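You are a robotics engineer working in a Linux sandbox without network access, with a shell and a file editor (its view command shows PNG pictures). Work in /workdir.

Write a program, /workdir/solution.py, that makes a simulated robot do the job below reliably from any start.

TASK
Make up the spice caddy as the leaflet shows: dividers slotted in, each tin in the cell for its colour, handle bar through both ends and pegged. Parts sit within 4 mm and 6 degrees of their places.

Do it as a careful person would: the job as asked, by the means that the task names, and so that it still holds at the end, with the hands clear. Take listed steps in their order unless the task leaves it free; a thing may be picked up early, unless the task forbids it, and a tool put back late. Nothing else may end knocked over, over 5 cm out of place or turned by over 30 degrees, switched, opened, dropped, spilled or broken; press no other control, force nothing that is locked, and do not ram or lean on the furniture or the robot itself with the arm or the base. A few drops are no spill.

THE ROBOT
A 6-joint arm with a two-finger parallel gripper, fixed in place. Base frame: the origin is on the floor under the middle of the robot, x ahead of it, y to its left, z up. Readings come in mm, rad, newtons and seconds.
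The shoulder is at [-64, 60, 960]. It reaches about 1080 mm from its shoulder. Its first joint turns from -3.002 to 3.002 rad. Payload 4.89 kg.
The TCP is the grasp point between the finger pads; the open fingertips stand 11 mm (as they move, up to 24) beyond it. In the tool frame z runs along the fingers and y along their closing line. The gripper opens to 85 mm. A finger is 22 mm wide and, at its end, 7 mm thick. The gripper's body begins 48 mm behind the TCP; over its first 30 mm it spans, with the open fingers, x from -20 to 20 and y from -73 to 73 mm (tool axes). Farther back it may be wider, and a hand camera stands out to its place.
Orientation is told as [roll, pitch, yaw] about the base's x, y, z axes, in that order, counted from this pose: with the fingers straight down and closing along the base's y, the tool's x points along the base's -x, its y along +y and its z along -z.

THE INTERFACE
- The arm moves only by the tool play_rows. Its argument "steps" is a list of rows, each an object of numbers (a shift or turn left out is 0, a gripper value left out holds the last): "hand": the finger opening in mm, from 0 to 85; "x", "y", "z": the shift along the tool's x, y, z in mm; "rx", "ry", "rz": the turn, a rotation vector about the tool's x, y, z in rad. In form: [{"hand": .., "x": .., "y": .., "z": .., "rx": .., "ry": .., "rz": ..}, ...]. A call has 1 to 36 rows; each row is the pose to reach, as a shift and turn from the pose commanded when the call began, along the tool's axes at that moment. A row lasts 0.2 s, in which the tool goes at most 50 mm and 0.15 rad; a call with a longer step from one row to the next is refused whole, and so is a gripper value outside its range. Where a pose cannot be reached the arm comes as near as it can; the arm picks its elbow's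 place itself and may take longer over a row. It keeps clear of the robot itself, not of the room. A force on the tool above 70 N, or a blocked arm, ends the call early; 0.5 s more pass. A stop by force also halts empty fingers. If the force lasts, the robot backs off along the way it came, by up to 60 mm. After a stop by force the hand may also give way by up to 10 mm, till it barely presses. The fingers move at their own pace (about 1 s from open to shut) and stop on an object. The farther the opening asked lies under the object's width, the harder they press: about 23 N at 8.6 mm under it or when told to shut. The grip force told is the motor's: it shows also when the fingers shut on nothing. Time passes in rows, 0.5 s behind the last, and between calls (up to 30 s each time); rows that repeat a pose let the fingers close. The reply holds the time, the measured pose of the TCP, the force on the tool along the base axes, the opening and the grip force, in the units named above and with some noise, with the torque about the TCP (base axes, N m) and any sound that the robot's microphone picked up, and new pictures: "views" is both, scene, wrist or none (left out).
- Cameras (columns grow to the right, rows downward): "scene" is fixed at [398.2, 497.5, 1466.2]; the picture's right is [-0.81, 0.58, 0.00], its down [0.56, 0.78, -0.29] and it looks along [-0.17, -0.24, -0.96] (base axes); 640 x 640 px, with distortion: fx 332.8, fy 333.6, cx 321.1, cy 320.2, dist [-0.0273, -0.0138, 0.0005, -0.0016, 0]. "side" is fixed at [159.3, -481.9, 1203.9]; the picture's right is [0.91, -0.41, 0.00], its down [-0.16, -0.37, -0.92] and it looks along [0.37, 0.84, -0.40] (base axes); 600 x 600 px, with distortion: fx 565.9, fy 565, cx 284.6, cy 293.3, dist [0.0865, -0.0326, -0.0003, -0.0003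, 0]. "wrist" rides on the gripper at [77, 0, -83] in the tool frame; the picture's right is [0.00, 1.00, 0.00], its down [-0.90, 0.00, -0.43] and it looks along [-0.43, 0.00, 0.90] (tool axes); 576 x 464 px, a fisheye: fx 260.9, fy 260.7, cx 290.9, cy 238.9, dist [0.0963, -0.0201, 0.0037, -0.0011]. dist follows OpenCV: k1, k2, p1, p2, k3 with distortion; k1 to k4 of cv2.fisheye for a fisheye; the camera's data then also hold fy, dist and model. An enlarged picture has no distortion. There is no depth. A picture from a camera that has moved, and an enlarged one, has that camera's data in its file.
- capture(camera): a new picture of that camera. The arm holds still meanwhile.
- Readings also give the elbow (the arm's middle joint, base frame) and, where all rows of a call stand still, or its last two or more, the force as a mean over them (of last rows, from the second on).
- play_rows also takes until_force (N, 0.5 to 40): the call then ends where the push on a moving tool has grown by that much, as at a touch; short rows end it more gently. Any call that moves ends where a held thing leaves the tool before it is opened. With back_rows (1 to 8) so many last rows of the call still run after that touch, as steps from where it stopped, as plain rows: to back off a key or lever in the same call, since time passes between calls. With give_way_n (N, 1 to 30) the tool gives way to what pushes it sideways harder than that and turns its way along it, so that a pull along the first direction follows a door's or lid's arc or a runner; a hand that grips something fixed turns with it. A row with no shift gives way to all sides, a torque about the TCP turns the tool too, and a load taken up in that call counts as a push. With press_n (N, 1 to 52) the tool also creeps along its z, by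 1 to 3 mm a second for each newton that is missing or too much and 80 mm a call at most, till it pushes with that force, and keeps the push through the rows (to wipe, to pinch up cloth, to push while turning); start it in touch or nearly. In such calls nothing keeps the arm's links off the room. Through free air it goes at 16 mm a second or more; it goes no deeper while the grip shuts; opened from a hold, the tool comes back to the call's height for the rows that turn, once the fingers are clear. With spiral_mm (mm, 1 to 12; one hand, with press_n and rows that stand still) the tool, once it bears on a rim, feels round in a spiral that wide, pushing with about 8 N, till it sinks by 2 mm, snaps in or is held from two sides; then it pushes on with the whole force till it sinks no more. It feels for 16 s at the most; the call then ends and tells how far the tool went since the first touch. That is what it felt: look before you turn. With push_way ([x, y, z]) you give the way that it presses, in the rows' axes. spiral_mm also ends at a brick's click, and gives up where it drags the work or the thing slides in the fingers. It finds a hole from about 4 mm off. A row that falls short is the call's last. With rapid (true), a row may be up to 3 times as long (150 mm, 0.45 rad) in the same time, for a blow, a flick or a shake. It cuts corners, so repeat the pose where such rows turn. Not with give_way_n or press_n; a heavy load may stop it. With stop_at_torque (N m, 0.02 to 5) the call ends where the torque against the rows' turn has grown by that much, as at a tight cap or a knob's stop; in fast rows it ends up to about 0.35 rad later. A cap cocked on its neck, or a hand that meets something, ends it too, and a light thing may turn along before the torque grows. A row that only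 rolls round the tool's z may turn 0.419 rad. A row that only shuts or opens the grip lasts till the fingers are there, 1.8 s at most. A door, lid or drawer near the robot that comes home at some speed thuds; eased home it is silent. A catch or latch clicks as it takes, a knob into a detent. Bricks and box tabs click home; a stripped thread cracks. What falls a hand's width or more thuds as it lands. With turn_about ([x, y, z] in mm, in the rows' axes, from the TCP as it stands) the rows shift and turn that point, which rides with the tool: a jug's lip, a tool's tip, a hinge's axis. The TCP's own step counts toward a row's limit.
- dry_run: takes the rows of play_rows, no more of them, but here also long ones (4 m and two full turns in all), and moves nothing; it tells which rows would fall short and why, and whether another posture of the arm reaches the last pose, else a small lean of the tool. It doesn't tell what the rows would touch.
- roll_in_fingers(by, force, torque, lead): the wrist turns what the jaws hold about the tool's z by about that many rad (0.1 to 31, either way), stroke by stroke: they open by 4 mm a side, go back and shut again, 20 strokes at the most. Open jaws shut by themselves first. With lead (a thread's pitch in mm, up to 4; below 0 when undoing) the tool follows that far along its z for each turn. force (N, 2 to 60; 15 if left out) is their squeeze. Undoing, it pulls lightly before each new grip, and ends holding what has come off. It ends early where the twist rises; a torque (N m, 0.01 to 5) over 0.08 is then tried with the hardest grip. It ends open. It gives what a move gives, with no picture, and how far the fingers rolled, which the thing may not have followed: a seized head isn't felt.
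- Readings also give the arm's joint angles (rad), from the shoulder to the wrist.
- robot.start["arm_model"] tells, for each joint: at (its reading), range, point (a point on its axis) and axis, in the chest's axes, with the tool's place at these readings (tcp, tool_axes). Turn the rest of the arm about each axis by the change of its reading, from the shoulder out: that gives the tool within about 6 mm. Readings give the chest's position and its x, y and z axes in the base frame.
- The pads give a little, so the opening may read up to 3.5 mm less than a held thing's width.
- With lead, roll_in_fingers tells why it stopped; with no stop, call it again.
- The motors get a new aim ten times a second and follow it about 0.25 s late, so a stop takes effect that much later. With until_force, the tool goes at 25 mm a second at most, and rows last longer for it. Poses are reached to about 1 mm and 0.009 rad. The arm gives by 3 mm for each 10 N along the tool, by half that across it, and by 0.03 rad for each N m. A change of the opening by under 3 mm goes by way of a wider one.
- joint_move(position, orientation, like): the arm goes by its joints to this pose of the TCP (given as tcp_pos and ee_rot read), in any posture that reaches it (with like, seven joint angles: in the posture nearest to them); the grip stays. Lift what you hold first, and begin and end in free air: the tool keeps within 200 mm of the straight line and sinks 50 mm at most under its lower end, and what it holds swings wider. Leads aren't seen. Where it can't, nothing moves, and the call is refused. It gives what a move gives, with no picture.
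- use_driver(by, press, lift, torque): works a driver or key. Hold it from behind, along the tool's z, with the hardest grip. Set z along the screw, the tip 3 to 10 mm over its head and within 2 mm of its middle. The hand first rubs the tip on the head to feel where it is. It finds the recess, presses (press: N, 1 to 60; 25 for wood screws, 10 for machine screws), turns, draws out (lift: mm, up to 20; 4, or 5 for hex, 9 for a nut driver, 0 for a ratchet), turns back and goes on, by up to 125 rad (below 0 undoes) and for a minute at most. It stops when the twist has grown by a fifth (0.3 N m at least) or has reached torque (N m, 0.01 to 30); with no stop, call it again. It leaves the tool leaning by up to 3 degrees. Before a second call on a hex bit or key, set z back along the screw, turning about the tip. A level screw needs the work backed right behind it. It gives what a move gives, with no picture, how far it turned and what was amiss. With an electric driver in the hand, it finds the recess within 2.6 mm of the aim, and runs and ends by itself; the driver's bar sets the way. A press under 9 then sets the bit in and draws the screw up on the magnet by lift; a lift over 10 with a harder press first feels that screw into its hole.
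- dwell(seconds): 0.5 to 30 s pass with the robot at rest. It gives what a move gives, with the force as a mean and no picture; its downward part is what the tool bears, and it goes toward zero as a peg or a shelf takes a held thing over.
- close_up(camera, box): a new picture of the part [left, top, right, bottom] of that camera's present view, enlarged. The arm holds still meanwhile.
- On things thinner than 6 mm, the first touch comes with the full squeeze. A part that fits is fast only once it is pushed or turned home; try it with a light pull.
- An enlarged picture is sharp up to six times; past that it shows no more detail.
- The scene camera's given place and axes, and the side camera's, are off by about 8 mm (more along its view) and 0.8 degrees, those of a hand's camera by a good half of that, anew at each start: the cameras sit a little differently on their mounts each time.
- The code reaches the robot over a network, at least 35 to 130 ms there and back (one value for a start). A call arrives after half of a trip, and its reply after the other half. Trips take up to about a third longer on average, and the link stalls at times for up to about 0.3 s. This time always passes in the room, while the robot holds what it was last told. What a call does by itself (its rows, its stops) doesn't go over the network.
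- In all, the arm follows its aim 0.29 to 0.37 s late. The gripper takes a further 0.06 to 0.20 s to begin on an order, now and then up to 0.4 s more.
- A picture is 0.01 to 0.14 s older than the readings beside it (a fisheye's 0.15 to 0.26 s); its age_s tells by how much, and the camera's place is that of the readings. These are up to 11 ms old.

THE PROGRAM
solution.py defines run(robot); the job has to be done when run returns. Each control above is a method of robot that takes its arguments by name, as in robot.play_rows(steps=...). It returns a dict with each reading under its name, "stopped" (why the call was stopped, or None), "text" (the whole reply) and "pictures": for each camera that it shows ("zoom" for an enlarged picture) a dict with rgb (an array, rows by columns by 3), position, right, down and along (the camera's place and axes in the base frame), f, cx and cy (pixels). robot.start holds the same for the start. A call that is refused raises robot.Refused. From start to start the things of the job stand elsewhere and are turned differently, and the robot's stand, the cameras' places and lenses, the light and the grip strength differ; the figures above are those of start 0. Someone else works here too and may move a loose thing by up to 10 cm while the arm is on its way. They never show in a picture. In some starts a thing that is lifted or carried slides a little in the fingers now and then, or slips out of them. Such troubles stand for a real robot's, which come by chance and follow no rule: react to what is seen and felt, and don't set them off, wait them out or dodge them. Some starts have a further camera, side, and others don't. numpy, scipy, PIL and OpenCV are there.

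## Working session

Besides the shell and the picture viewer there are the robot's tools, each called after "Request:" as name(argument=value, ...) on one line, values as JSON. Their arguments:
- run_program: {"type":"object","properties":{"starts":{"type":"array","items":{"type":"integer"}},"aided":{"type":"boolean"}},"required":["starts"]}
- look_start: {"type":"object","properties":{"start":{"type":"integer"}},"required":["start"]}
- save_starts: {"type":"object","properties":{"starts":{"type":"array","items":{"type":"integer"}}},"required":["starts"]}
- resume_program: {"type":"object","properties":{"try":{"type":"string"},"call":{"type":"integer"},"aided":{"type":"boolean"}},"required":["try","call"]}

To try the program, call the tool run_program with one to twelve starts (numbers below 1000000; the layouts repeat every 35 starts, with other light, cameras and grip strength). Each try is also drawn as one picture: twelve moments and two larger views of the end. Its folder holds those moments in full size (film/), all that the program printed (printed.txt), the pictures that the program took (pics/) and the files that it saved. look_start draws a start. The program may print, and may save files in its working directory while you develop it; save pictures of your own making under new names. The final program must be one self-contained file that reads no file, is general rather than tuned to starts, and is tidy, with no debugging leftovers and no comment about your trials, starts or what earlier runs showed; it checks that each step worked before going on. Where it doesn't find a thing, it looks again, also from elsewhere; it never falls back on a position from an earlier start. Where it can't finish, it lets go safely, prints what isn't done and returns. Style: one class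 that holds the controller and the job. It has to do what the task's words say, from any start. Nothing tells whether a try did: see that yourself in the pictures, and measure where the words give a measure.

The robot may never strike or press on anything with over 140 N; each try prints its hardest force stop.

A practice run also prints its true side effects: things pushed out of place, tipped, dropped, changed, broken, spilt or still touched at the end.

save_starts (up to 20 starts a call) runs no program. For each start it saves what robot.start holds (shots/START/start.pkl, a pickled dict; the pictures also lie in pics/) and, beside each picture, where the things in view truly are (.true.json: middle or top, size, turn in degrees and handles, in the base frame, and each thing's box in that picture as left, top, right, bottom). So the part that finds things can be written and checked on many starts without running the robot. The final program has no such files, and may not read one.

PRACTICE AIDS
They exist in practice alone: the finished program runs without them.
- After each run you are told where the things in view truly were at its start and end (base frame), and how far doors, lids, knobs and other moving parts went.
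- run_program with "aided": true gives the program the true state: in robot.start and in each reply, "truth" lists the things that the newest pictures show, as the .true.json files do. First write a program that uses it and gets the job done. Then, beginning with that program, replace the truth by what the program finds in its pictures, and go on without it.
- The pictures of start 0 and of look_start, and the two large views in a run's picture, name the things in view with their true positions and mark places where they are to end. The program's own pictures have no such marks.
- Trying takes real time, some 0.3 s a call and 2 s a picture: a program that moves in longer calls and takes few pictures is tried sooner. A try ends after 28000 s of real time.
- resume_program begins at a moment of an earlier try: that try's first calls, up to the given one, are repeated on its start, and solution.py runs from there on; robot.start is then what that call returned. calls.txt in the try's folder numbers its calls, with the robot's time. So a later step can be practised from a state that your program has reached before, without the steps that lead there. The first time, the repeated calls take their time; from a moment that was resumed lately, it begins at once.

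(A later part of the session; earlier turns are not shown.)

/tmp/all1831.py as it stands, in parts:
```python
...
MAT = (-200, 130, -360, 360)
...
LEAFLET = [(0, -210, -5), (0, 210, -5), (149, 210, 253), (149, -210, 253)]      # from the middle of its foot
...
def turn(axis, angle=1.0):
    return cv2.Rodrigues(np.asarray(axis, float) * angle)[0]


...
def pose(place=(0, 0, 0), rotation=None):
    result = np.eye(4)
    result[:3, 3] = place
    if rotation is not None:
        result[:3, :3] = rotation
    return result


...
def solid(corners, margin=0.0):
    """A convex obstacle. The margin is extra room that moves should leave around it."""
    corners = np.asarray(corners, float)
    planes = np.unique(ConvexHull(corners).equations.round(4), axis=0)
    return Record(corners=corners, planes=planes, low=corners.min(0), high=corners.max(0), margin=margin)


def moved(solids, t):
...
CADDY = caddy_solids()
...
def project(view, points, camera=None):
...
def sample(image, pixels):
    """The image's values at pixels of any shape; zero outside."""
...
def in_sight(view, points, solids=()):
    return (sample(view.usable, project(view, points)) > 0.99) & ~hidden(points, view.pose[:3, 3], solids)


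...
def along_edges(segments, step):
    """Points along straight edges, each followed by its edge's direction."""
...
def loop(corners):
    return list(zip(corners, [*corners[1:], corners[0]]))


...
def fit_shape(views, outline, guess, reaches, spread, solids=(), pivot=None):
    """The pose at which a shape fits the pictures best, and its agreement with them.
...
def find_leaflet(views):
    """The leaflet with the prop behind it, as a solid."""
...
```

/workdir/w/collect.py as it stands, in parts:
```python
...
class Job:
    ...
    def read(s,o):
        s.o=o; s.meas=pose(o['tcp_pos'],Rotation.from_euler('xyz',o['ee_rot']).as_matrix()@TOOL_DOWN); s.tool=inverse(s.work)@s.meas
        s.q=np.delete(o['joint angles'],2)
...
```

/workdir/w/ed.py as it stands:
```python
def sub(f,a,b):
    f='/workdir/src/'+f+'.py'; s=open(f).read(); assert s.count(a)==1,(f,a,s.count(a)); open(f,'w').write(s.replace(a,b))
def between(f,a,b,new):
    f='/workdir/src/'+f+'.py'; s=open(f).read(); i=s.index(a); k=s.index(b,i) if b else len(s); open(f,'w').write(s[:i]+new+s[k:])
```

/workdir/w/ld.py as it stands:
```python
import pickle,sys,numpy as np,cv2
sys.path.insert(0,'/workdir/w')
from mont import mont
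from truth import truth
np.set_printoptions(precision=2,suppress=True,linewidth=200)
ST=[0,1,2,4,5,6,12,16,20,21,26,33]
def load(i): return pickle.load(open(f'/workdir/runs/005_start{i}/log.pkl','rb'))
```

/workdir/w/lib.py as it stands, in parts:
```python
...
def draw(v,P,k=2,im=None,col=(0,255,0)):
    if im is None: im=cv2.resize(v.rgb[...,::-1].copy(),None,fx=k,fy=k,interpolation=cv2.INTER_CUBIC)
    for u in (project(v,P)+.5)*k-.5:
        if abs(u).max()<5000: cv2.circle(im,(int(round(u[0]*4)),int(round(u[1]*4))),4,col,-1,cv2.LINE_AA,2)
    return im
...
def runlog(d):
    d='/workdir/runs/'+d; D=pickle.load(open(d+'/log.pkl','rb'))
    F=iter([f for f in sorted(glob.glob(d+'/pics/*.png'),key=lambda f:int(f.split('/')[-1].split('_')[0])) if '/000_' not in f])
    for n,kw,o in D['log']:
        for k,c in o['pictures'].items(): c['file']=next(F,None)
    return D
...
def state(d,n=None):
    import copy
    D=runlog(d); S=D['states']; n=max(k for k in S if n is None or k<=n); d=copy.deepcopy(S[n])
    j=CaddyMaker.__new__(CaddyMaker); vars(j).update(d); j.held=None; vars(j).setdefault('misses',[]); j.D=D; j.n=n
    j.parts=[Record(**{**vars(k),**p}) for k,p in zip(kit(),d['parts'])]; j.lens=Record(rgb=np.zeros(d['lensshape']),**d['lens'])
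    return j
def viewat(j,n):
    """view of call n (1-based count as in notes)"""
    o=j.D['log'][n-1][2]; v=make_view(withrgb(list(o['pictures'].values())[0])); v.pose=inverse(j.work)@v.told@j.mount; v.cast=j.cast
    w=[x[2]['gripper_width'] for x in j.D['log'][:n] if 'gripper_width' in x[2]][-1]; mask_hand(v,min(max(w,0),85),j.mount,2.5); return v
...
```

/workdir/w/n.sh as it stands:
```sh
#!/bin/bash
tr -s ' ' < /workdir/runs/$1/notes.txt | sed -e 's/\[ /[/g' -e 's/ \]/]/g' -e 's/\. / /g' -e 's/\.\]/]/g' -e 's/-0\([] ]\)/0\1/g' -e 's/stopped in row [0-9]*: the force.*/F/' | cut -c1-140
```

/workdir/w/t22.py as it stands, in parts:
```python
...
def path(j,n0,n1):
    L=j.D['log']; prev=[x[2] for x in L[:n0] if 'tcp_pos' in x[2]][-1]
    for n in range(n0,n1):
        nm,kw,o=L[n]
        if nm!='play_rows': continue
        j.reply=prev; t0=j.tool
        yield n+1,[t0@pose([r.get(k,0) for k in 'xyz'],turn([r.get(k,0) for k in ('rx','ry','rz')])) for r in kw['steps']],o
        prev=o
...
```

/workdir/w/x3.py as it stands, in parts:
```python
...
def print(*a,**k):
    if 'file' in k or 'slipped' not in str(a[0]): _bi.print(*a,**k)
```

View /workdir/runs/039_start156/film.png

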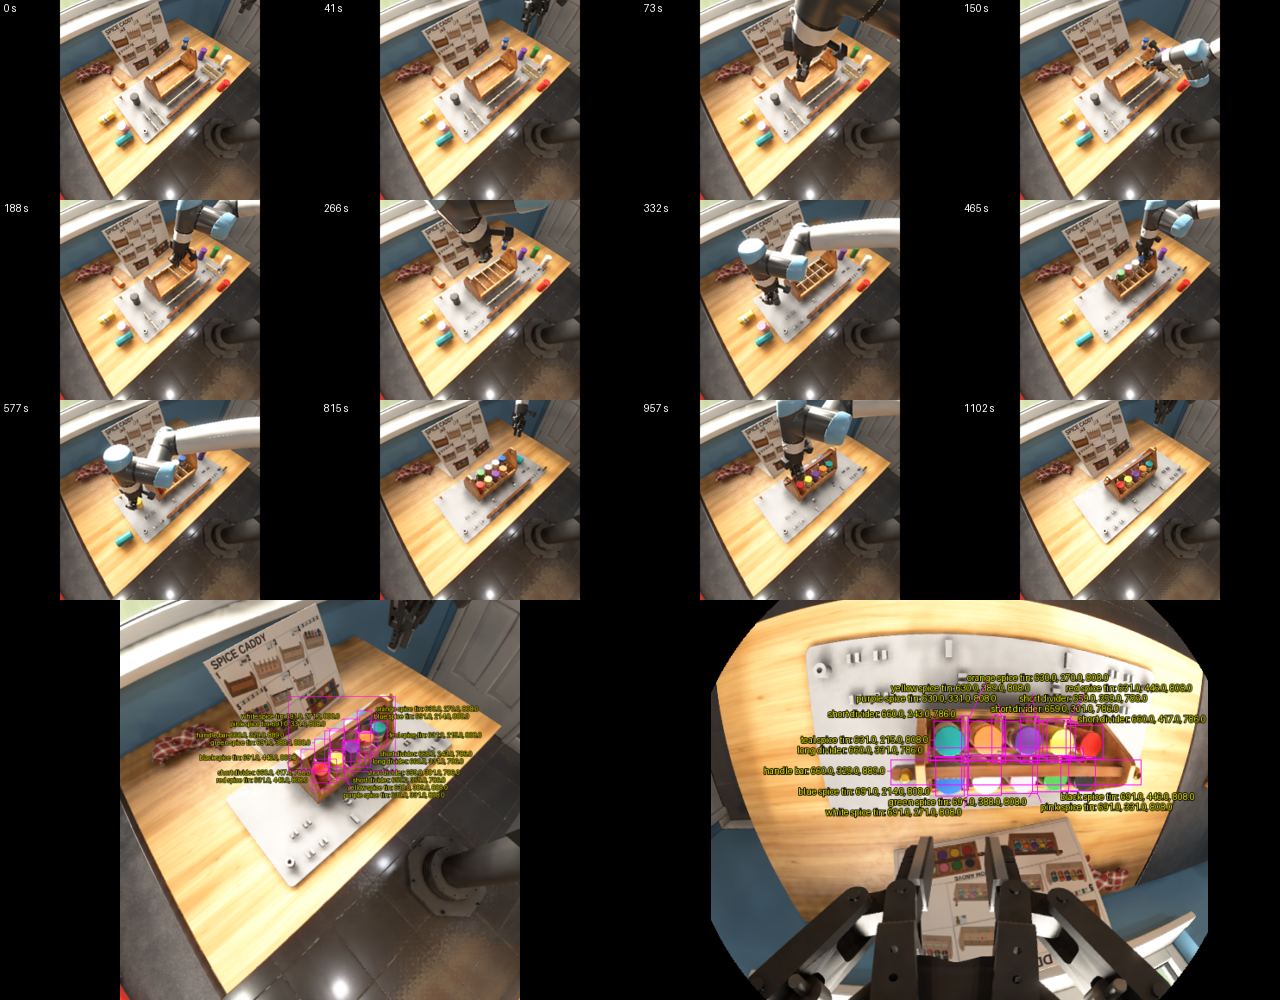

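```bash
cd /workdir; w/n.sh 039_start148 | grep "^\[242\]"; w/n.sh 039_start155 | grep "^\[154\]"; sed -n 1,66p src/a_geom.py; cd w; cat > t58.py <<'E'
from lib import *
seen={}
for d in sorted(glob.glob('/workdir/runs/03[4-9]*'),reverse=True):
    r=os.path.basename(d); L=int(r.split('start')[1])%35
    if L in seen: continue
    try: j=state(r,60)
    except Exception: continue
    c=j.bench[-1].corners[:4]; lo=c[np.argsort(c[:,2])[:2]]; hi=c[np.argsort(c[:,2])[2:]]; a,b=lo[np.argsort(-lo[:,1])]; t=hi[np.argmax(hi[:,1])]
    u,w=np.meshgrid(np.linspace(0.3,0.7,150),np.linspace(0.33,0,90)); G=a+u[...,None]*(b-a)+w[...,None]*(t-a)
    V=[viewat(j,k) for k in range(1,52) if j.D['log'][k-1][2]['pictures']]
    v=max(V,key=lambda v:(round(sample(v.usable,project(v,G)).mean(),1),v.focal[0])); im=np.uint8(sample(v.rgb,project(v,G))*255)[...,::-1].copy(); cv2.putText(im,str(L),(2,86),0,.4,(0,0,255)); seen[L]=im
ims=[seen.get(k,np.zeros((90,150,3),np.uint8)) for k in range(35)]
cv2.imwrite('o.png',np.vstack([np.hstack(ims[k:k+7]) for k in range(0,35,7)]))
E
python3 t58.py
```

```text
[242] measure yellow tin [0.2 -0.4 0.2] [-1.6 -2.4 1.3] 0.92 1
[154] measure black tin [0.1 0.1 0.1] [-0.2 -1.4 -1] 0.91 1
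"""Makes up the spice caddy: dividers, tins, handle bar and pegs.

Lengths are in mm. Once the caddy is found, all poses (4 x 4 matrices) are in the work frame: its origin is
under the middle of the caddy on the top of the mat, x runs from the caddy's front to its back, z is up.
"""
import itertools
from contextlib import contextmanager, suppress
from functools import lru_cache
from types import SimpleNamespace as Record

import cv2
import numpy as np
from scipy import fft, ndimage
from scipy.optimize import linear_sum_assignment
from scipy.spatial import ConvexHull
from scipy.spatial.distance import cdist
from scipy.spatial.transform import Rotation

X, Y, Z = np.eye(3)

# The kit.
MAT_HEIGHT = 750.0                      # over the floor; a first guess that the survey refines
TABLE_Z = -10.0
TABLE = (-280, 510, -595, 595)
MAT = (-200, 130, -360, 360)
FLOOR_Z, RIM_Z = 18.0, 54.0             # the caddy's floor and the top of its walls
END_IN, END_OUT = 147.6, 159.1          # the faces of its end boards
END_OUTLINE = [(-69.2, 0), (-69.2, 66), (-21.7, 156), (-12.8, 161.8), (12.8, 161.8), (21.7, 156), (69.2, 66),
               (69.2, 0)]
HOLE_Z = 140.0
SLOTS = (-87.0, -29.0, 29.0, 87.0)
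CELL_X, CELL_Y = (30.0, -30.0), (116.0, 58.0, 0.0, -58.0, -116.0)
SHORT, LONG, BAR = np.array([123.0, 5, 36]), np.array([293.0, 5, 36]), np.array([380.0, 16, 16])
SHORT_STANDS = [(-130.0, y) for y in (-268.0, -222.0, 222.0, 268.0)]
LONG_STAND, BAR_STAND = (-120.0, 0.0), (-172.0, 0.0)
PEG_HOLDERS, HOLDER_TOP = [(-150.0, -322.0), (-150.0, 322.0)], 25.0
LEAFLET = [(0, -210, -5), (0, 210, -5), (149, 210, 253), (149, -210, 253)]      # from the middle of its foot
PEG_HOLE = 170.5                        # from the middle of the bar
TIN = ((-40.0, 40.0, 22.0),)                            # cylinders round the axis: from, to, radius
PEG = ((-32.0, -8.0, 4.0), (-8.0, 8.0, 7.0))            # counted from the middle of the head
TIN_PROFILE = ((-40, 19), (-38, 21.4), (25, 21.4), (25, 21.9), (39.5, 22))      # heights and radii
PEG_PROFILE = ((-31.7, 2.3), (-25, 3.9), (-7.6, 3.9), (-7.6, 6.8), (6.6, 6.8), (7.8, 5.7))

# The leaflet's plan, back row first and each row from the left, with each colour's hue, saturation and lightness.
ROWS = (('black', 'green', 'pink', 'white', 'blue'), ('red', 'yellow', 'purple', 'orange', 'teal'))
COLOURS = {'black': (30, 0.2, 0.26), 'green': (112, 0.48, 0.52), 'pink': (352, 0.4, 0.72), 'white': (33, 0.18, 0.75),
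           'blue': (224, 0.47, 0.53), 'red': (6, 0.77, 0.7), 'yellow': (45, 0.8, 0.77), 'purple': (280, 0.41, 0.52),
           'orange': (26, 0.77, 0.9), 'teal': (177, 0.48, 0.5),
           'brass': (39, 0.77, 0.6), 'walnut': (22, 0.5, 0.6), 'birch': (38, 0.32, 0.75)}

# The robot.
TOOL_DOWN = np.diag([-1.0, 1.0, -1.0])
UPPER_ARM, FOREARM, WRIST_SIDE, WRIST_AHEAD, TOOL_LENGTH = 425.0, 392.0, 134.0, 100.0, 242.0
LINK_RADII = (66.0, 41.0, 47.0)         # of the forearm, the first wrist link and the rest of the wrist
JOINT_LOW = np.array([-2.9, -1.2, 0.12, -0.9, 0.35, -2.98])
JOINT_HIGH = np.array([1.9, 1.9, 2.72, 4.2, 2.79, 2.98])
PEDESTAL, MAST = ((-170, -215, 0), (175, 215, 815)), ((-175, -175, 0), (-70, -90, 1700))     # with room to spare
CAMERA_PLACE, CAMERA_PITCH = np.array([77.0, 0.0, -82.0]), 0.4442
SEARCH_DISTANCE = 390.0
HOVER = 70.0                            # the hand's distance from a grasp for the last look
SURVEY = [(-130, -370), (90, -370), (30, -110), (-130, -125), (-130, 125), (30, 110), (90, 370), (-130, 370)]
OUTSKIRTS = [(x, y) for x in (-130, 100, 320) for y in (-500, 500)] + [(300, -300), (300, 300)]
LEVEL, FREELY = (5, 5, 0.4, 0.003, 0.003, 0.05), (4, 4, 3, 0.05, 0.05, 0.05)     # how a part may shift and turn
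REACHES = np.array([3, 2, 1.4, 1, 0.6, 0.4])     # how far a fit looks for edges, round by round, in details' sizes
AWKWARD = 45.0                          # the cost at which a plan is given up
```

View /workdir/w/o.png

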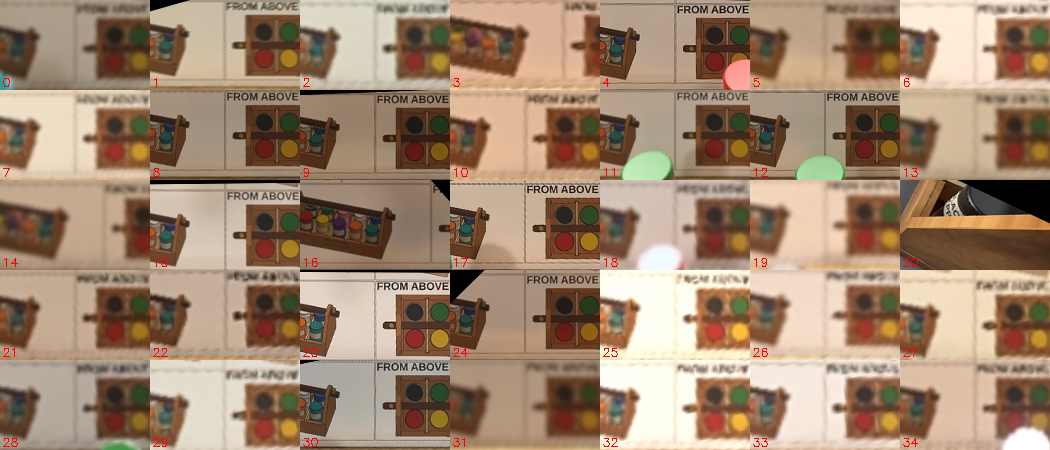

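```bash
cd /workdir/w; cat > t59.py <<'E'
from lib import *
ims=[]
for r in ('039_start156','039_start154','036_start108'):
    j=state(r,60); V=[viewat(j,k) for k in range(1,52) if j.D['log'][k-1][2]['pictures']]
    c=j.bench[-1].corners[:4]; print(r,c[:2].mean(0),c[1]-c[0])
    o=along_edges(loop(LEAFLET), 8); print([int(in_sight(v, o[:, :3] + 190 * X).sum()) for v in V])
    ims.append(draw(V[0],along_edges(loop(c),8)[:,:3],1)[130:,60:520])
cv2.imwrite('o.png',np.hstack(ims))
E
python3 t59.py
```

```text
039_start156 [188.9  29.8  -4.8] [-62.1 415.4  -0.4]
[89, 0, 0, 0, 19, 11, 42, 45, 38, 44, 0, 3, 0, 0, 0, 32, 31, 25, 49, 0, 31, 0, 0, 0, 0]
039_start154 [171.7 -54.2  -5.3] [-33.9 418.6  -0. ]
[95, 0, 0, 0, 20, 38, 11, 45, 44, 28, 0, 0, 0, 0, 0, 29, 36, 8, 40, 0, 11, 0, 0, 0, 0]
036_start108 [188.7  20.5  -7.4] [-36.3 418.4   0. ]
[98, 0, 0, 0, 19, 36, 12, 44, 38, 42, 0, 0, 2, 0, 0, 31, 49, 35, 31, 0, 22, 0, 0, 0, 2]
```

View /workdir/w/o.png

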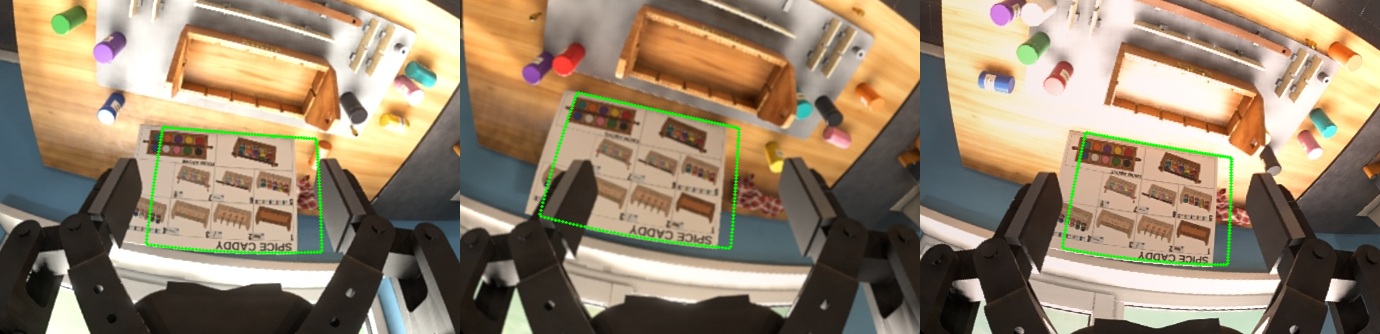

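```bash
cd /workdir/w; python3 - <<'E'
from ed import *
between('c_edge','def find_leaflet(','    return moved([solid(LEAFLET','''def find_leaflet(views):
    """The leaflet with the prop behind it, as a solid. Its plane is found first, and then its sides."""
    def best_fit(starts, reaches):
        return max((fit_shape(views, lambda eye: outline, start, reaches, [40, 40, 1, 0, 0.02, 0.2], CADDY)
                    for start in starts), key=lambda result: result[1])[0]

    outline = along_edges(loop(LEAFLET), 8)
    views = [view for view in views if in_sight(view, outline[:, :3] + 190 * X).sum() > 10]
    place = best_fit([pose((x, y, 0), turn(Z, yaw)) for x in (170, 210) for y in (-50, 20) for yaw in (-0.12, 0, 0.12)],
                     (24, 16, 10, 6, 3, 2))
    place = best_fit([place @ pose(y * Y) for y in range(-120, 121, 8)], (6, 3, 2))
''')
E
cat > t60.py <<'E'
from lib import *
import sys
out={}
for d in sorted(glob.glob('/workdir/runs/03[46-9]*')+glob.glob('/workdir/runs/024*')):
    r=os.path.basename(d); L=int(r.split('start')[1])%35
    try: j=state(r,60)
    except Exception: continue
    V=[viewat(j,k) for k in range(1,52) if j.D['log'][k-1][2]['pictures']]
    f=lambda c:np.r_[c[:2].mean(0)[:2],(c[1]-c[0])[0]].round().astype(int).tolist()
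    new=find_leaflet(V)[0].corners; a,b=f(j.bench[-1].corners),f(new)
    o=along_edges(loop(new[:4]),8); fit=fit_shape(V,lambda e:o,pose(),[2],[0]*6,CADDY)[1]
    out.setdefault(L,[]).append((b,round(float(fit),2))+((a,) if abs(np.subtract(a,b)).max()>6 else ()))
for L in sorted(out): print(L,str(out[L]).replace(',',''))
E
time python3 t60.py
```

```text
0 [([178 -15 -24] 0.88) ([178 -15 -24] 0.88) ([177 -15 -24] 0.92)]
1 [([189 5 54] 0.86)]
2 [([177 -46 -8] 0.93)]
3 [([194 -22 -36] 0.98) ([193 -23 -36] 0.94 [189 21 -36])]
4 [([167 -56 -17] 0.84) ([168 -56 -17] 0.92)]
5 [([198 -33 -71] 0.88) ([197 -33 -71] 0.89)]
6 [([193 -26 -58] 0.97)]
7 [([177 -2 54] 0.93)]
8 [([185 -16 -21] 0.92) ([183 -16 -21] 0.84)]
9 [([170 -30 26] 0.94) ([170 -30 25] 0.96)]
10 [([178 -7 9] 0.93)]
11 [([181 -6 40] 0.94) ([181 -6 40] 0.91)]
12 [([185 -20 -54] 0.84)]
13 [([200 2 38] 0.98) ([200 2 38] 0.96)]
14 [([175 -86 -34] 0.97 [172 -54 -34]) ([174 -87 -34] 0.95 [172 -54 -34])]
15 [([161 4 5] 0.82 [162 3 -11]) ([161 4 4] 0.72)]
16 [([198 -33 -62] 0.91 [189 30 -62])]
17 [([179 -22 0] 0.91) ([179 -22 0] 0.93)]
18 [([169 3 -9] 0.88) ([168 3 -6] 0.72)]
19 [([192 3 10] 0.84)]
20 [([158 0 -1] 0.77)]
21 [([193 11 81] 0.92)]
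22 [([191 -36 -40] 0.87) ([191 -36 -40] 0.86)]
23 [([158 -11 -4] 0.84)]
24 [([166 -16 -43] 0.43 [161 -12 -20])]
25 [([169 3 43] 0.97)]
26 [([199 6 75] 0.85)]
27 [([164 2 -13] 0.71)]
28 [([189 -17 -25] 0.94)]
29 [([208 -38 2] 0.77)]
30 [([191 -63 61] 0.85)]
31 [([189 -19 23] 0.88)]
32 [([186 -27 -16] 0.97) ([186 -27 -16] 0.97)]
33 [([207 0 -6] 0.85)]
34 [([174 -17 20] 0.88)]
real	1m56.124s
user	1m54.951s
sys	0m0.946s
```

```bash
cd /workdir/w; python3 - <<'E'
from ed import *
sub('c_edge','''    place = best_fit([pose((x, y, 0), turn(Z, yaw)) for x in (170, 210) for y in (-50, 20) for yaw in (-0.12, 0, 0.12)],
                     (24, 16, 10, 6, 3, 2))
''','''    place = best_fit([pose((x, -20, 0), turn(Z, yaw)) for x in range(140, 231, 15) for yaw in np.arange(-3, 4) * 0.07],
                     (14, 10, 6, 3, 2))
''')
E
time python3 t60.py | sed -e 's/ \[[-0-9 ]*\])/)/g' | tr '\n' ' '
```

```text
0 [([178 -15 -24] 0.89) ([178 -15 -24] 0.89) ([177 -15 -24] 0.93)] 1 [([189 5 54] 0.86)] 2 [([177 -46 -8] 0.93)] 3 [([194 -22 -36] 0.98) ([193 -23 -36] 0.94)] 4 [([166 -56 -17] 0.81) ([166 -56 -17] 0.84)] 5 [([198 -33 -71] 0.88) ([197 -33 -71] 0.89)] 6 [([193 -26 -58] 0.97)] 7 [([177 -2 54] 0.92)] 8 [([185 -16 -21] 0.91) ([183 -16 -21] 0.84)] 9 [([170 -30 26] 0.94) ([170 -30 25] 0.96)] 10 [([178 -8 7] 0.8)] 11 [([181 -6 40] 0.94) ([181 -5 40] 0.91)] 12 [([185 -20 -54] 0.85)] 13 [([200 2 38] 0.98) ([200 2 38] 0.96)] 14 [([175 -86 -34] 0.98) ([174 -87 -34] 0.95)] 15 [([156 4 6] 0.93) ([156 4 6] 0.91)] 16 [([198 -33 -62] 0.91)] 17 [([179 -22 0] 0.91) ([177 -22 1] 0.86)] 18 [([169 3 -9] 0.89) ([130 102 0] 0.57)] 19 [([193 3 10] 0.91)] 20 [([153 0 0] 0.97)] 21 [([130 52 0] 0.69)] 22 [([191 -36 -40] 0.88) ([130 94 0] 0.71)] 23 [([153 -11 -3] 0.92)] 24 [([159 -12 -20] 0.81)] 25 [([169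 3 43] 0.97)] 26 [([200 6 78] 0.95)] 27 [([159 1 -11] 0.95)] 28 [([189 -17 -25] 0.95)] 29 [([200 -38 1] 0.95)] 30 [([193 -64 61] 0.93)] 31 [([189 -19 23] 0.87)] 32 [([186 -27 -16] 0.97) ([186 -27 -16] 0.98)] 33 [([203 0 -6] 0.98)] 34 [([174 -17 20] 0.88)] 
real	3m31.508s
user	3m30.910s
sys	0m0.937s
```

```bash
cd /workdir/w; python3 - <<'E'
from ed import *
between('c_edge','def find_leaflet(','    return moved([solid(LEAFLET','''def find_leaflet(views):
    """The leaflet behind the mat with its prop, as a solid. Its plane is found first, and then its sides."""
    def best_fits(starts, reaches):
        fits = [fit_shape(views, lambda eye: outline, start, reaches, [40, 40, 1, 0, 0.02, 0.2], CADDY) for start in starts]
        return [place for place, _ in sorted(fits, key=lambda result: (result[0][0, 3] < MAT[1] + 10, -result[1]))]

    outline = along_edges(loop(LEAFLET), 8)
    views = [view for view in views if in_sight(view, outline[:, :3] + 190 * X).sum() > 10]
    planes = best_fits([pose((x, -20, 0), turn(Z, yaw)) for x in range(150, 226, 15) for yaw in np.arange(-3, 4) * 0.07],
                       (14, 10, 6, 3, 2))
    place = best_fits([plane @ pose(y * Y) for plane in planes[:3] for y in range(-120, 121, 8)], (6, 3, 2))[0]
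''')
E
time python3 t60.py | sed -e 's/ \[[-0-9 ]*\])/)/g' | tr -d '()[]' | tr '\n' '|'
```

```text
0 178 -15 -24 0.89 178 -15 -24 0.88 177 -15 -24 0.93|1 191 5 54 0.92|2 177 -46 -8 0.93|3 194 -22 -36 0.98 194 -22 -36 0.83|4 167 -56 -13 0.71 168 -56 -17 0.92|5 197 -33 -69 0.9 197 -33 -71 0.88|6 193 -26 -58 0.97|7 177 -2 54 0.92|8 185 -16 -21 0.91 183 -16 -21 0.84|9 170 -30 26 0.94 170 -30 25 0.96|10 178 -7 9 0.93|11 181 -6 40 0.94 181 -5 40 0.91|12 185 -20 -54 0.85|13 200 2 38 0.98 200 2 38 0.96|14 175 -86 -34 0.97 174 -87 -34 0.95|15 156 4 6 0.93 156 4 6 0.91|16 198 -33 -62 0.91|17 179 -22 0 0.91 179 -22 0 0.92|18 169 3 -9 0.88 168 3 -6 0.74|19 193 3 10 0.92|20 153 0 0 0.97|21 193 11 81 0.92|22 191 -36 -40 0.89 191 -36 -40 0.88|23 153 -11 -3 0.92|24 161 -12 -20 0.93|25 169 3 43 0.97|26 200 6 78 0.95|27 159 1 -11 0.94|28 189 -17 -25 0.94|29 200 -38 1 0.95|30 191 -63 61 0.84|31 189 -19 23 0.88|32 186 -27 -16 0.97 186 -27 -16 0.97|33 203 0 -6 0.98|34 174 -17 20 0.88|
real	4m48.567s
user	4m47.220s
sys	0m0.962s
```

```bash
cd /workdir; cat w/mk.sh; w/mk.sh final; python3 -m pyflakes solution.py 2>&1 | head; python3 -m pycodestyle --version 2>&1 | head -1; awk 'length>120{print FILENAME":"FNR": "$0}' src/*.py | grep -v "note(" | sed 's/src\///; s/  */ /g' | cut -c1-175; grep -l "holes False" runs/*/notes.txt; python3 - <<'E'
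import ast,re
s=open('solution.py').read(); t=ast.parse(s); names=set()
for n in ast.walk(t):
    if isinstance(n,(ast.FunctionDef,ast.ClassDef)): names.add(n.name)
    elif isinstance(n,ast.Name) and isinstance(n.ctx,ast.Store): names.add(n.id)
    elif isinstance(n,ast.alias): names.add(n.asname or n.name)
    elif isinstance(n,(ast.keyword,ast.arg)) and n.arg: names.add(n.arg)
print([n for n in names if len(re.findall(r'\b'+n+r'\b',s))<2])
E
```

```text
#!/bin/bash
cd /workdir
if [ "$1" = final ]; then cat src/[a-z]_*.py | grep -v -E '(^|[ :])note\(' > solution.py; else cat src/[a-z]_*.py w/dev.py $1 > solution.py; fi
python3 -c "import solution" && wc -l solution.py
1883 solution.py
python3.13: No module named pyflakes
python3.13: No module named pycodestyle
b_view.py:50: parts.append(box_corners((-11 - spare, s * (y - spare), tip - 40), (11 + spare, s * (y + 13 + spare), tip + spare)))
c_edge.py:154: window = np.s_[8 * max(rows.min() - 1, 0):8 * rows.max() + 8, 8 * max(columns.min() - 1, 0):8 * columns.max() + 8]
c_edge.py:185: for yaw, grid, score in match_edges([view], outline, (-320, 1600, -1200, 1200), 6, np.radians(np.arange(-120, 120, 1.5))):
c_edge.py:195: fits = [fit_shape(views, lambda eye: outline, start, reaches, [40, 40, 1, 0, 0.02, 0.2], CADDY) for start in starts]
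c_edge.py:200: planes = best_fits([pose((x, -20, 0), turn(Z, yaw)) for x in range(150, 226, 15) for yaw in np.arange(-3, 4) * 0.07],
d_parts.py:12: corners = np.array([(0, 0, profile[0][0]), *((radius, 0, z) for z, radius in profile), (0, 0, profile[-1][0])], float)
d_parts.py:139: + [np.r_[21 * heading(a) + z * Z, heading(a + np.pi / 2), 0] for a in around(6) for z in (-39, 39)]),
d_parts.py:163: holds=[hold(abs(x) / 4 + 5 * abs(tilt), (x, 0, 2), 7, 14, tilt) for x in (0, -4, 4) for tilt in np.arange(-4, 5) * 0.22]
d_parts.py:166: for tilt in (0, -0.4, 0.4, -0.8, 0.8) for depth, extra in ((5, 0), (2.5 + 4 * abs(tilt), 10))]
d_parts.py:254: cv2.fillConvexPoly(maps, cv2.convexHull(np.int32(np.clip(project(view, body.corners), -9999, 9999))), (0, 0, 0.2))
d_parts.py:276: points, tangents, inner = (np.swapaxes(rotations @ rows.T, 1, 2) for rows in (sketch[:, :3], sketch[:, 3:6], core))
d_parts.py:296: core, levers = np.unique(sketch[:, :3] * (1 - 7 / np.maximum(extent, 20)), axis=0), np.sqrt(extent @ extent - extent ** 2)
d_parts.py:384: found.append(Record(pose=place, fit=fit, rgb=colour_seen(seen, shape.paint, place, solids), shape=shape))
d_parts.py:409: return [goal(from_above(seat, (60, 33, drop)), 12 - drop / 2, [2.5 * Y, 2.5 * X], rank, seat) for drop in (0, 10, 15)]
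d_parts.py:418: parts = [part('short divider', f'short divider {k + 1}', 'birch', (0, y, FLOOR_Z + 18)) for k, y in enumerate(SLOTS)]
m_arm.py:72: others = [part for part in self.parts if part.pose is not None and all(part is not p for p in (self.held, *but))]
p_plan.py:15: stages = ((0, 80, 0.12), (-2, 53, 0.12), (-2, 39.4, 0.12), (1, 39, 0.12), (1.3, 30, 0), (0, 26, 0), (0, 0, 0))
p_plan.py:23: return [goal([seat @ pose(side * back * X) for back in (385, 358, 153)], 25, [3 * Z, 2 * Y]) for side in (1, -1)]
p_plan.py:32: """Poses in which a part can rest on a few open spots of the mat, swung by given angles from facing the robot."""
p_plan.py:60: goal(from_above(ridge @ pose((0, -4.3 * side, 2.7), turn(X, 0.45 * side))), 18, rank=2, rest=ridge, slack=30)
p_plan.py:167: touches.append((self.effort([(tool @ pose(-back * Z), 0) for back in (0, 25, HOVER)], solids, AWKWARD), tool))
p_plan.py:175: cost = self.effort([(step, 0) for step in (tool, *path, path[-1] @ pose(-HOVER * Z))], solids, AWKWARD)
p_plan.py:177: gain += 15 * abs(way @ part.pose[:3, 2]) # crosswise, a round part soon rolls from under the tips
q_job.py:81: force, beyond = 12 if 'divider' in part.kind and not target.rank else 6, 3 * (part.kind != 'bar' or target.rank > 0)
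q_job.py:157: for other in sorted(others, key=lambda other: clearance(apply(part.pose, part.shape.skin), part_solids(other), 300))[:3]:
runs/034_start105/notes.txt
['spiral_mm', 'until_force', 'give_way_n', '__init__', 'indexing', 'return_index', 'axis_frame', 'maxsize']
```

```bash
cd /workdir; sed -n '66,/^def solid/p' src/a_geom.py; sed -n '/^CLIPS += /,$p' src/a_geom.py | head -5
```

```text
# ---------------------------------------------------------------- poses

def unit(v):
    return v / np.maximum(np.linalg.norm(v, axis=-1, keepdims=True), 1e-9)


def turn(axis, angle=1.0):
    return cv2.Rodrigues(np.asarray(axis, float) * angle)[0]


def rotvec(rotation):
    return Rotation.from_matrix(rotation).as_rotvec()


def pose(place=(0, 0, 0), rotation=None):
    result = np.eye(4)
    result[:3, 3] = place
    if rotation is not None:
        result[:3, :3] = rotation
    return result


def inverse(t):
    return pose(-t[:3, :3].T @ t[:3, 3], t[:3, :3].T)


def apply(t, points):
    return np.asarray(points, float) @ t[:3, :3].T + t[:3, 3]


def shifted(t, by):
    return pose(t[:3, 3] + by, t[:3, :3])


def turned(t, rotation, about):
    return pose(about + rotation @ (t[:3, 3] - about), rotation @ t[:3, :3])


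def nudged(t, x):
    """The pose moved by a shift and a rotation vector, both in its own axes."""
    return t @ pose(x[:3], turn(x[3:6]))


def blend(a, b, share):
    step = rotvec(a[:3, :3].T @ b[:3, :3])
    return pose(a[:3, 3] + share * (b[:3, 3] - a[:3, 3]), a[:3, :3] @ turn(step, share))


def gap(a, b):
    """Distance and angle between two poses."""
    cosine = (np.trace(a[:3, :3].T @ b[:3, :3]) - 1) / 2
    return np.linalg.norm(a[:3, 3] - b[:3, 3]), np.arccos(np.clip(cosine, -1, 1))


def line(a, b, step, angle_step=0.12):
    """Poses along the straight way from a (left out) to b."""
    distance, angle = gap(a, b)
    count = max(1, int(np.ceil(max(distance / step, angle / angle_step))))
    return [blend(a, b, k / count) for k in range(1, count + 1)]


def heading(angle):
    return np.array([np.cos(angle), np.sin(angle), 0.0])


def axis_frame(axis):
    """A rotation whose z is the given axis and whose y is level."""
    side = unit(np.cross(Z, axis)) if abs(axis[2]) < 0.9999 else Y
    return np.column_stack([np.cross(side, axis), side, axis])


def around(count):
    return np.arange(count) * 2 * np.pi / count


def within(rectangle, points, margin=0.0):
    x, y = np.asarray(points)[..., 0], np.asarray(points)[..., 1]
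    return ((x > rectangle[0] + margin) & (x < rectangle[1] - margin)
            & (y > rectangle[2] + margin) & (y < rectangle[3] - margin))


def ground(points):
    return np.where(within(MAT, points), 0.0, TABLE_Z)


CAMERA = pose(CAMERA_PLACE, turn(Y, -CAMERA_PITCH) @ turn(Z, np.pi / 2))


# ---------------------------------------------------------------- the arm, about its first axis

def arm_joints(tool):
    """Joint angles (elbow up) for a tool pose, or None where it is out of comfortable reach."""
    wrist = tool[:3, 3] - TOOL_LENGTH * tool[:3, 2]
    radius = np.hypot(wrist[0], wrist[1])
    if radius < 240:
        return None
    pan = np.arctan2(wrist[1], wrist[0]) - np.arcsin(WRIST_SIDE / radius)
    n = turn(Z, -pan) @ tool[:3, :3] @ TOOL_DOWN
    pitch, lean, roll = np.arctan2(n[0, 2], n[2, 2]), np.arcsin(np.clip(n[1, 2], -1, 1)), np.arctan2(n[1, 0], n[1, 1])
    ahead = np.sqrt(radius ** 2 - WRIST_SIDE ** 2) - WRIST_AHEAD * np.cos(pitch)
    up = wrist[2] + WRIST_AHEAD * np.sin(pitch)
    cosine = (ahead ** 2 + up ** 2 - UPPER_ARM ** 2 - FOREARM ** 2) / (2 * UPPER_ARM * FOREARM)
    if abs(cosine) > 1:
        return None
    elbow = np.arccos(cosine)
    shoulder = np.arctan2(ahead, up) - np.arctan2(FOREARM * np.sin(elbow), UPPER_ARM + FOREARM * cosine)
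    q = np.array([pan, shoulder, elbow, shoulder + elbow - pitch, np.pi / 2 + lean, -roll])
    return q if np.all(q > JOINT_LOW) and np.all(q < JOINT_HIGH) else None


def arm_links(q):
    """The tool pose, and points along the middle of the forearm and wrist."""
    pan = turn(Z, q[0])
    pitch = q[1] + q[2] - q[3]
    elbow = UPPER_ARM * np.array([np.sin(q[1]), 0, np.cos(q[1])])
    first = elbow + FOREARM * np.array([np.sin(q[1] + q[2]), 0, np.cos(q[1] + q[2])])
    second = first + WRIST_SIDE * Y
    third = second + WRIST_AHEAD * np.array([np.cos(pitch), 0, -np.sin(pitch)])
    rotation = turn(Y, pitch) @ turn(X, np.pi / 2 - q[4]) @ turn(Z, -q[5]) @ TOOL_DOWN
    spines = [np.linspace(elbow, first, 18) + 8 * Y, np.linspace(first, second, 9),
              np.vstack([np.linspace(1.15 * second - 0.15 * third, third, 6),
                         np.linspace(third - 15 * rotation[:, 2], third + 55 * rotation[:, 2], 4)])]
    return pose(pan @ (third + TOOL_LENGTH * rotation[:, 2]), pan @ rotation), [spine @ pan.T for spine in spines]


def fingertip(opening):
    """How far the fingertips stand beyond the TCP."""
    return np.sqrt(57.15 ** 2 - (opening / 2 - 5.7) ** 2) - 32.8


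def box_skin(low, high, step):
    """Points on the faces of a box."""
    ticks = [np.linspace(a, b, int(np.ceil(abs(b - a) / step)) + 1) for a, b in zip(low, high)]
    points = np.stack(np.meshgrid(*ticks), -1).reshape(-1, 3)
    return points[(np.isclose(points, low) | np.isclose(points, high)).any(1)]


def round_skin(sections, step):
    """Points on the sides of a stack of cylinders."""
    return np.array([radius * heading(a) + z * Z for low, high, radius in sections
                     for z in np.linspace(low, high, int(np.ceil((high - low) / step)) + 1)
                     for a in around(max(6, int(6.3 * radius / step)))])


@lru_cache(maxsize=None)
def hand_skin(opening):
    """Points on the gripper and its camera, in the tool frame."""
    tip, y = fingertip(opening), opening / 2
    knuckle = np.array([0, 60 + 0.12 * opening, -60 - 0.2 * opening])
    link = [np.array([x, y + 27, tip - 47]) * (1 - s) + (knuckle + x * X) * s
            for x in (-14, 0, 14) for s in np.linspace(0, 1.15, 6)]
    finger = np.vstack([box_skin((-11, y, tip - 37), (11, y + 7, tip), 7.5),
                        box_skin((-7, y + 13, tip - 37), (7, y + 13, tip - 6), 8),
                        box_skin((-14, y + 2, tip - 52), (14, y + 26, tip - 39), 14), link])
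    camera = apply(CAMERA, box_skin((-14, -14, -27), (14, 14, 2), 15))
    return np.vstack([finger, finger * [1, -1, 1], camera, [(48, 0, -103), (60, 0, -98)],
                      box_skin((-20, -36, -82), (20, 36, -48), 18), round_skin([(-190, -86, 38)], 20),
                      box_skin((-53, -13, -110), (-30, 13, -74), 13)])


# ---------------------------------------------------------------- solids

def solid(corners, margin=0.0):
CLIPS += [pose((LONG_STAND[0], y, 0), turn(Z, np.pi / 2)) for y in (-88.0, 88.0)]
```

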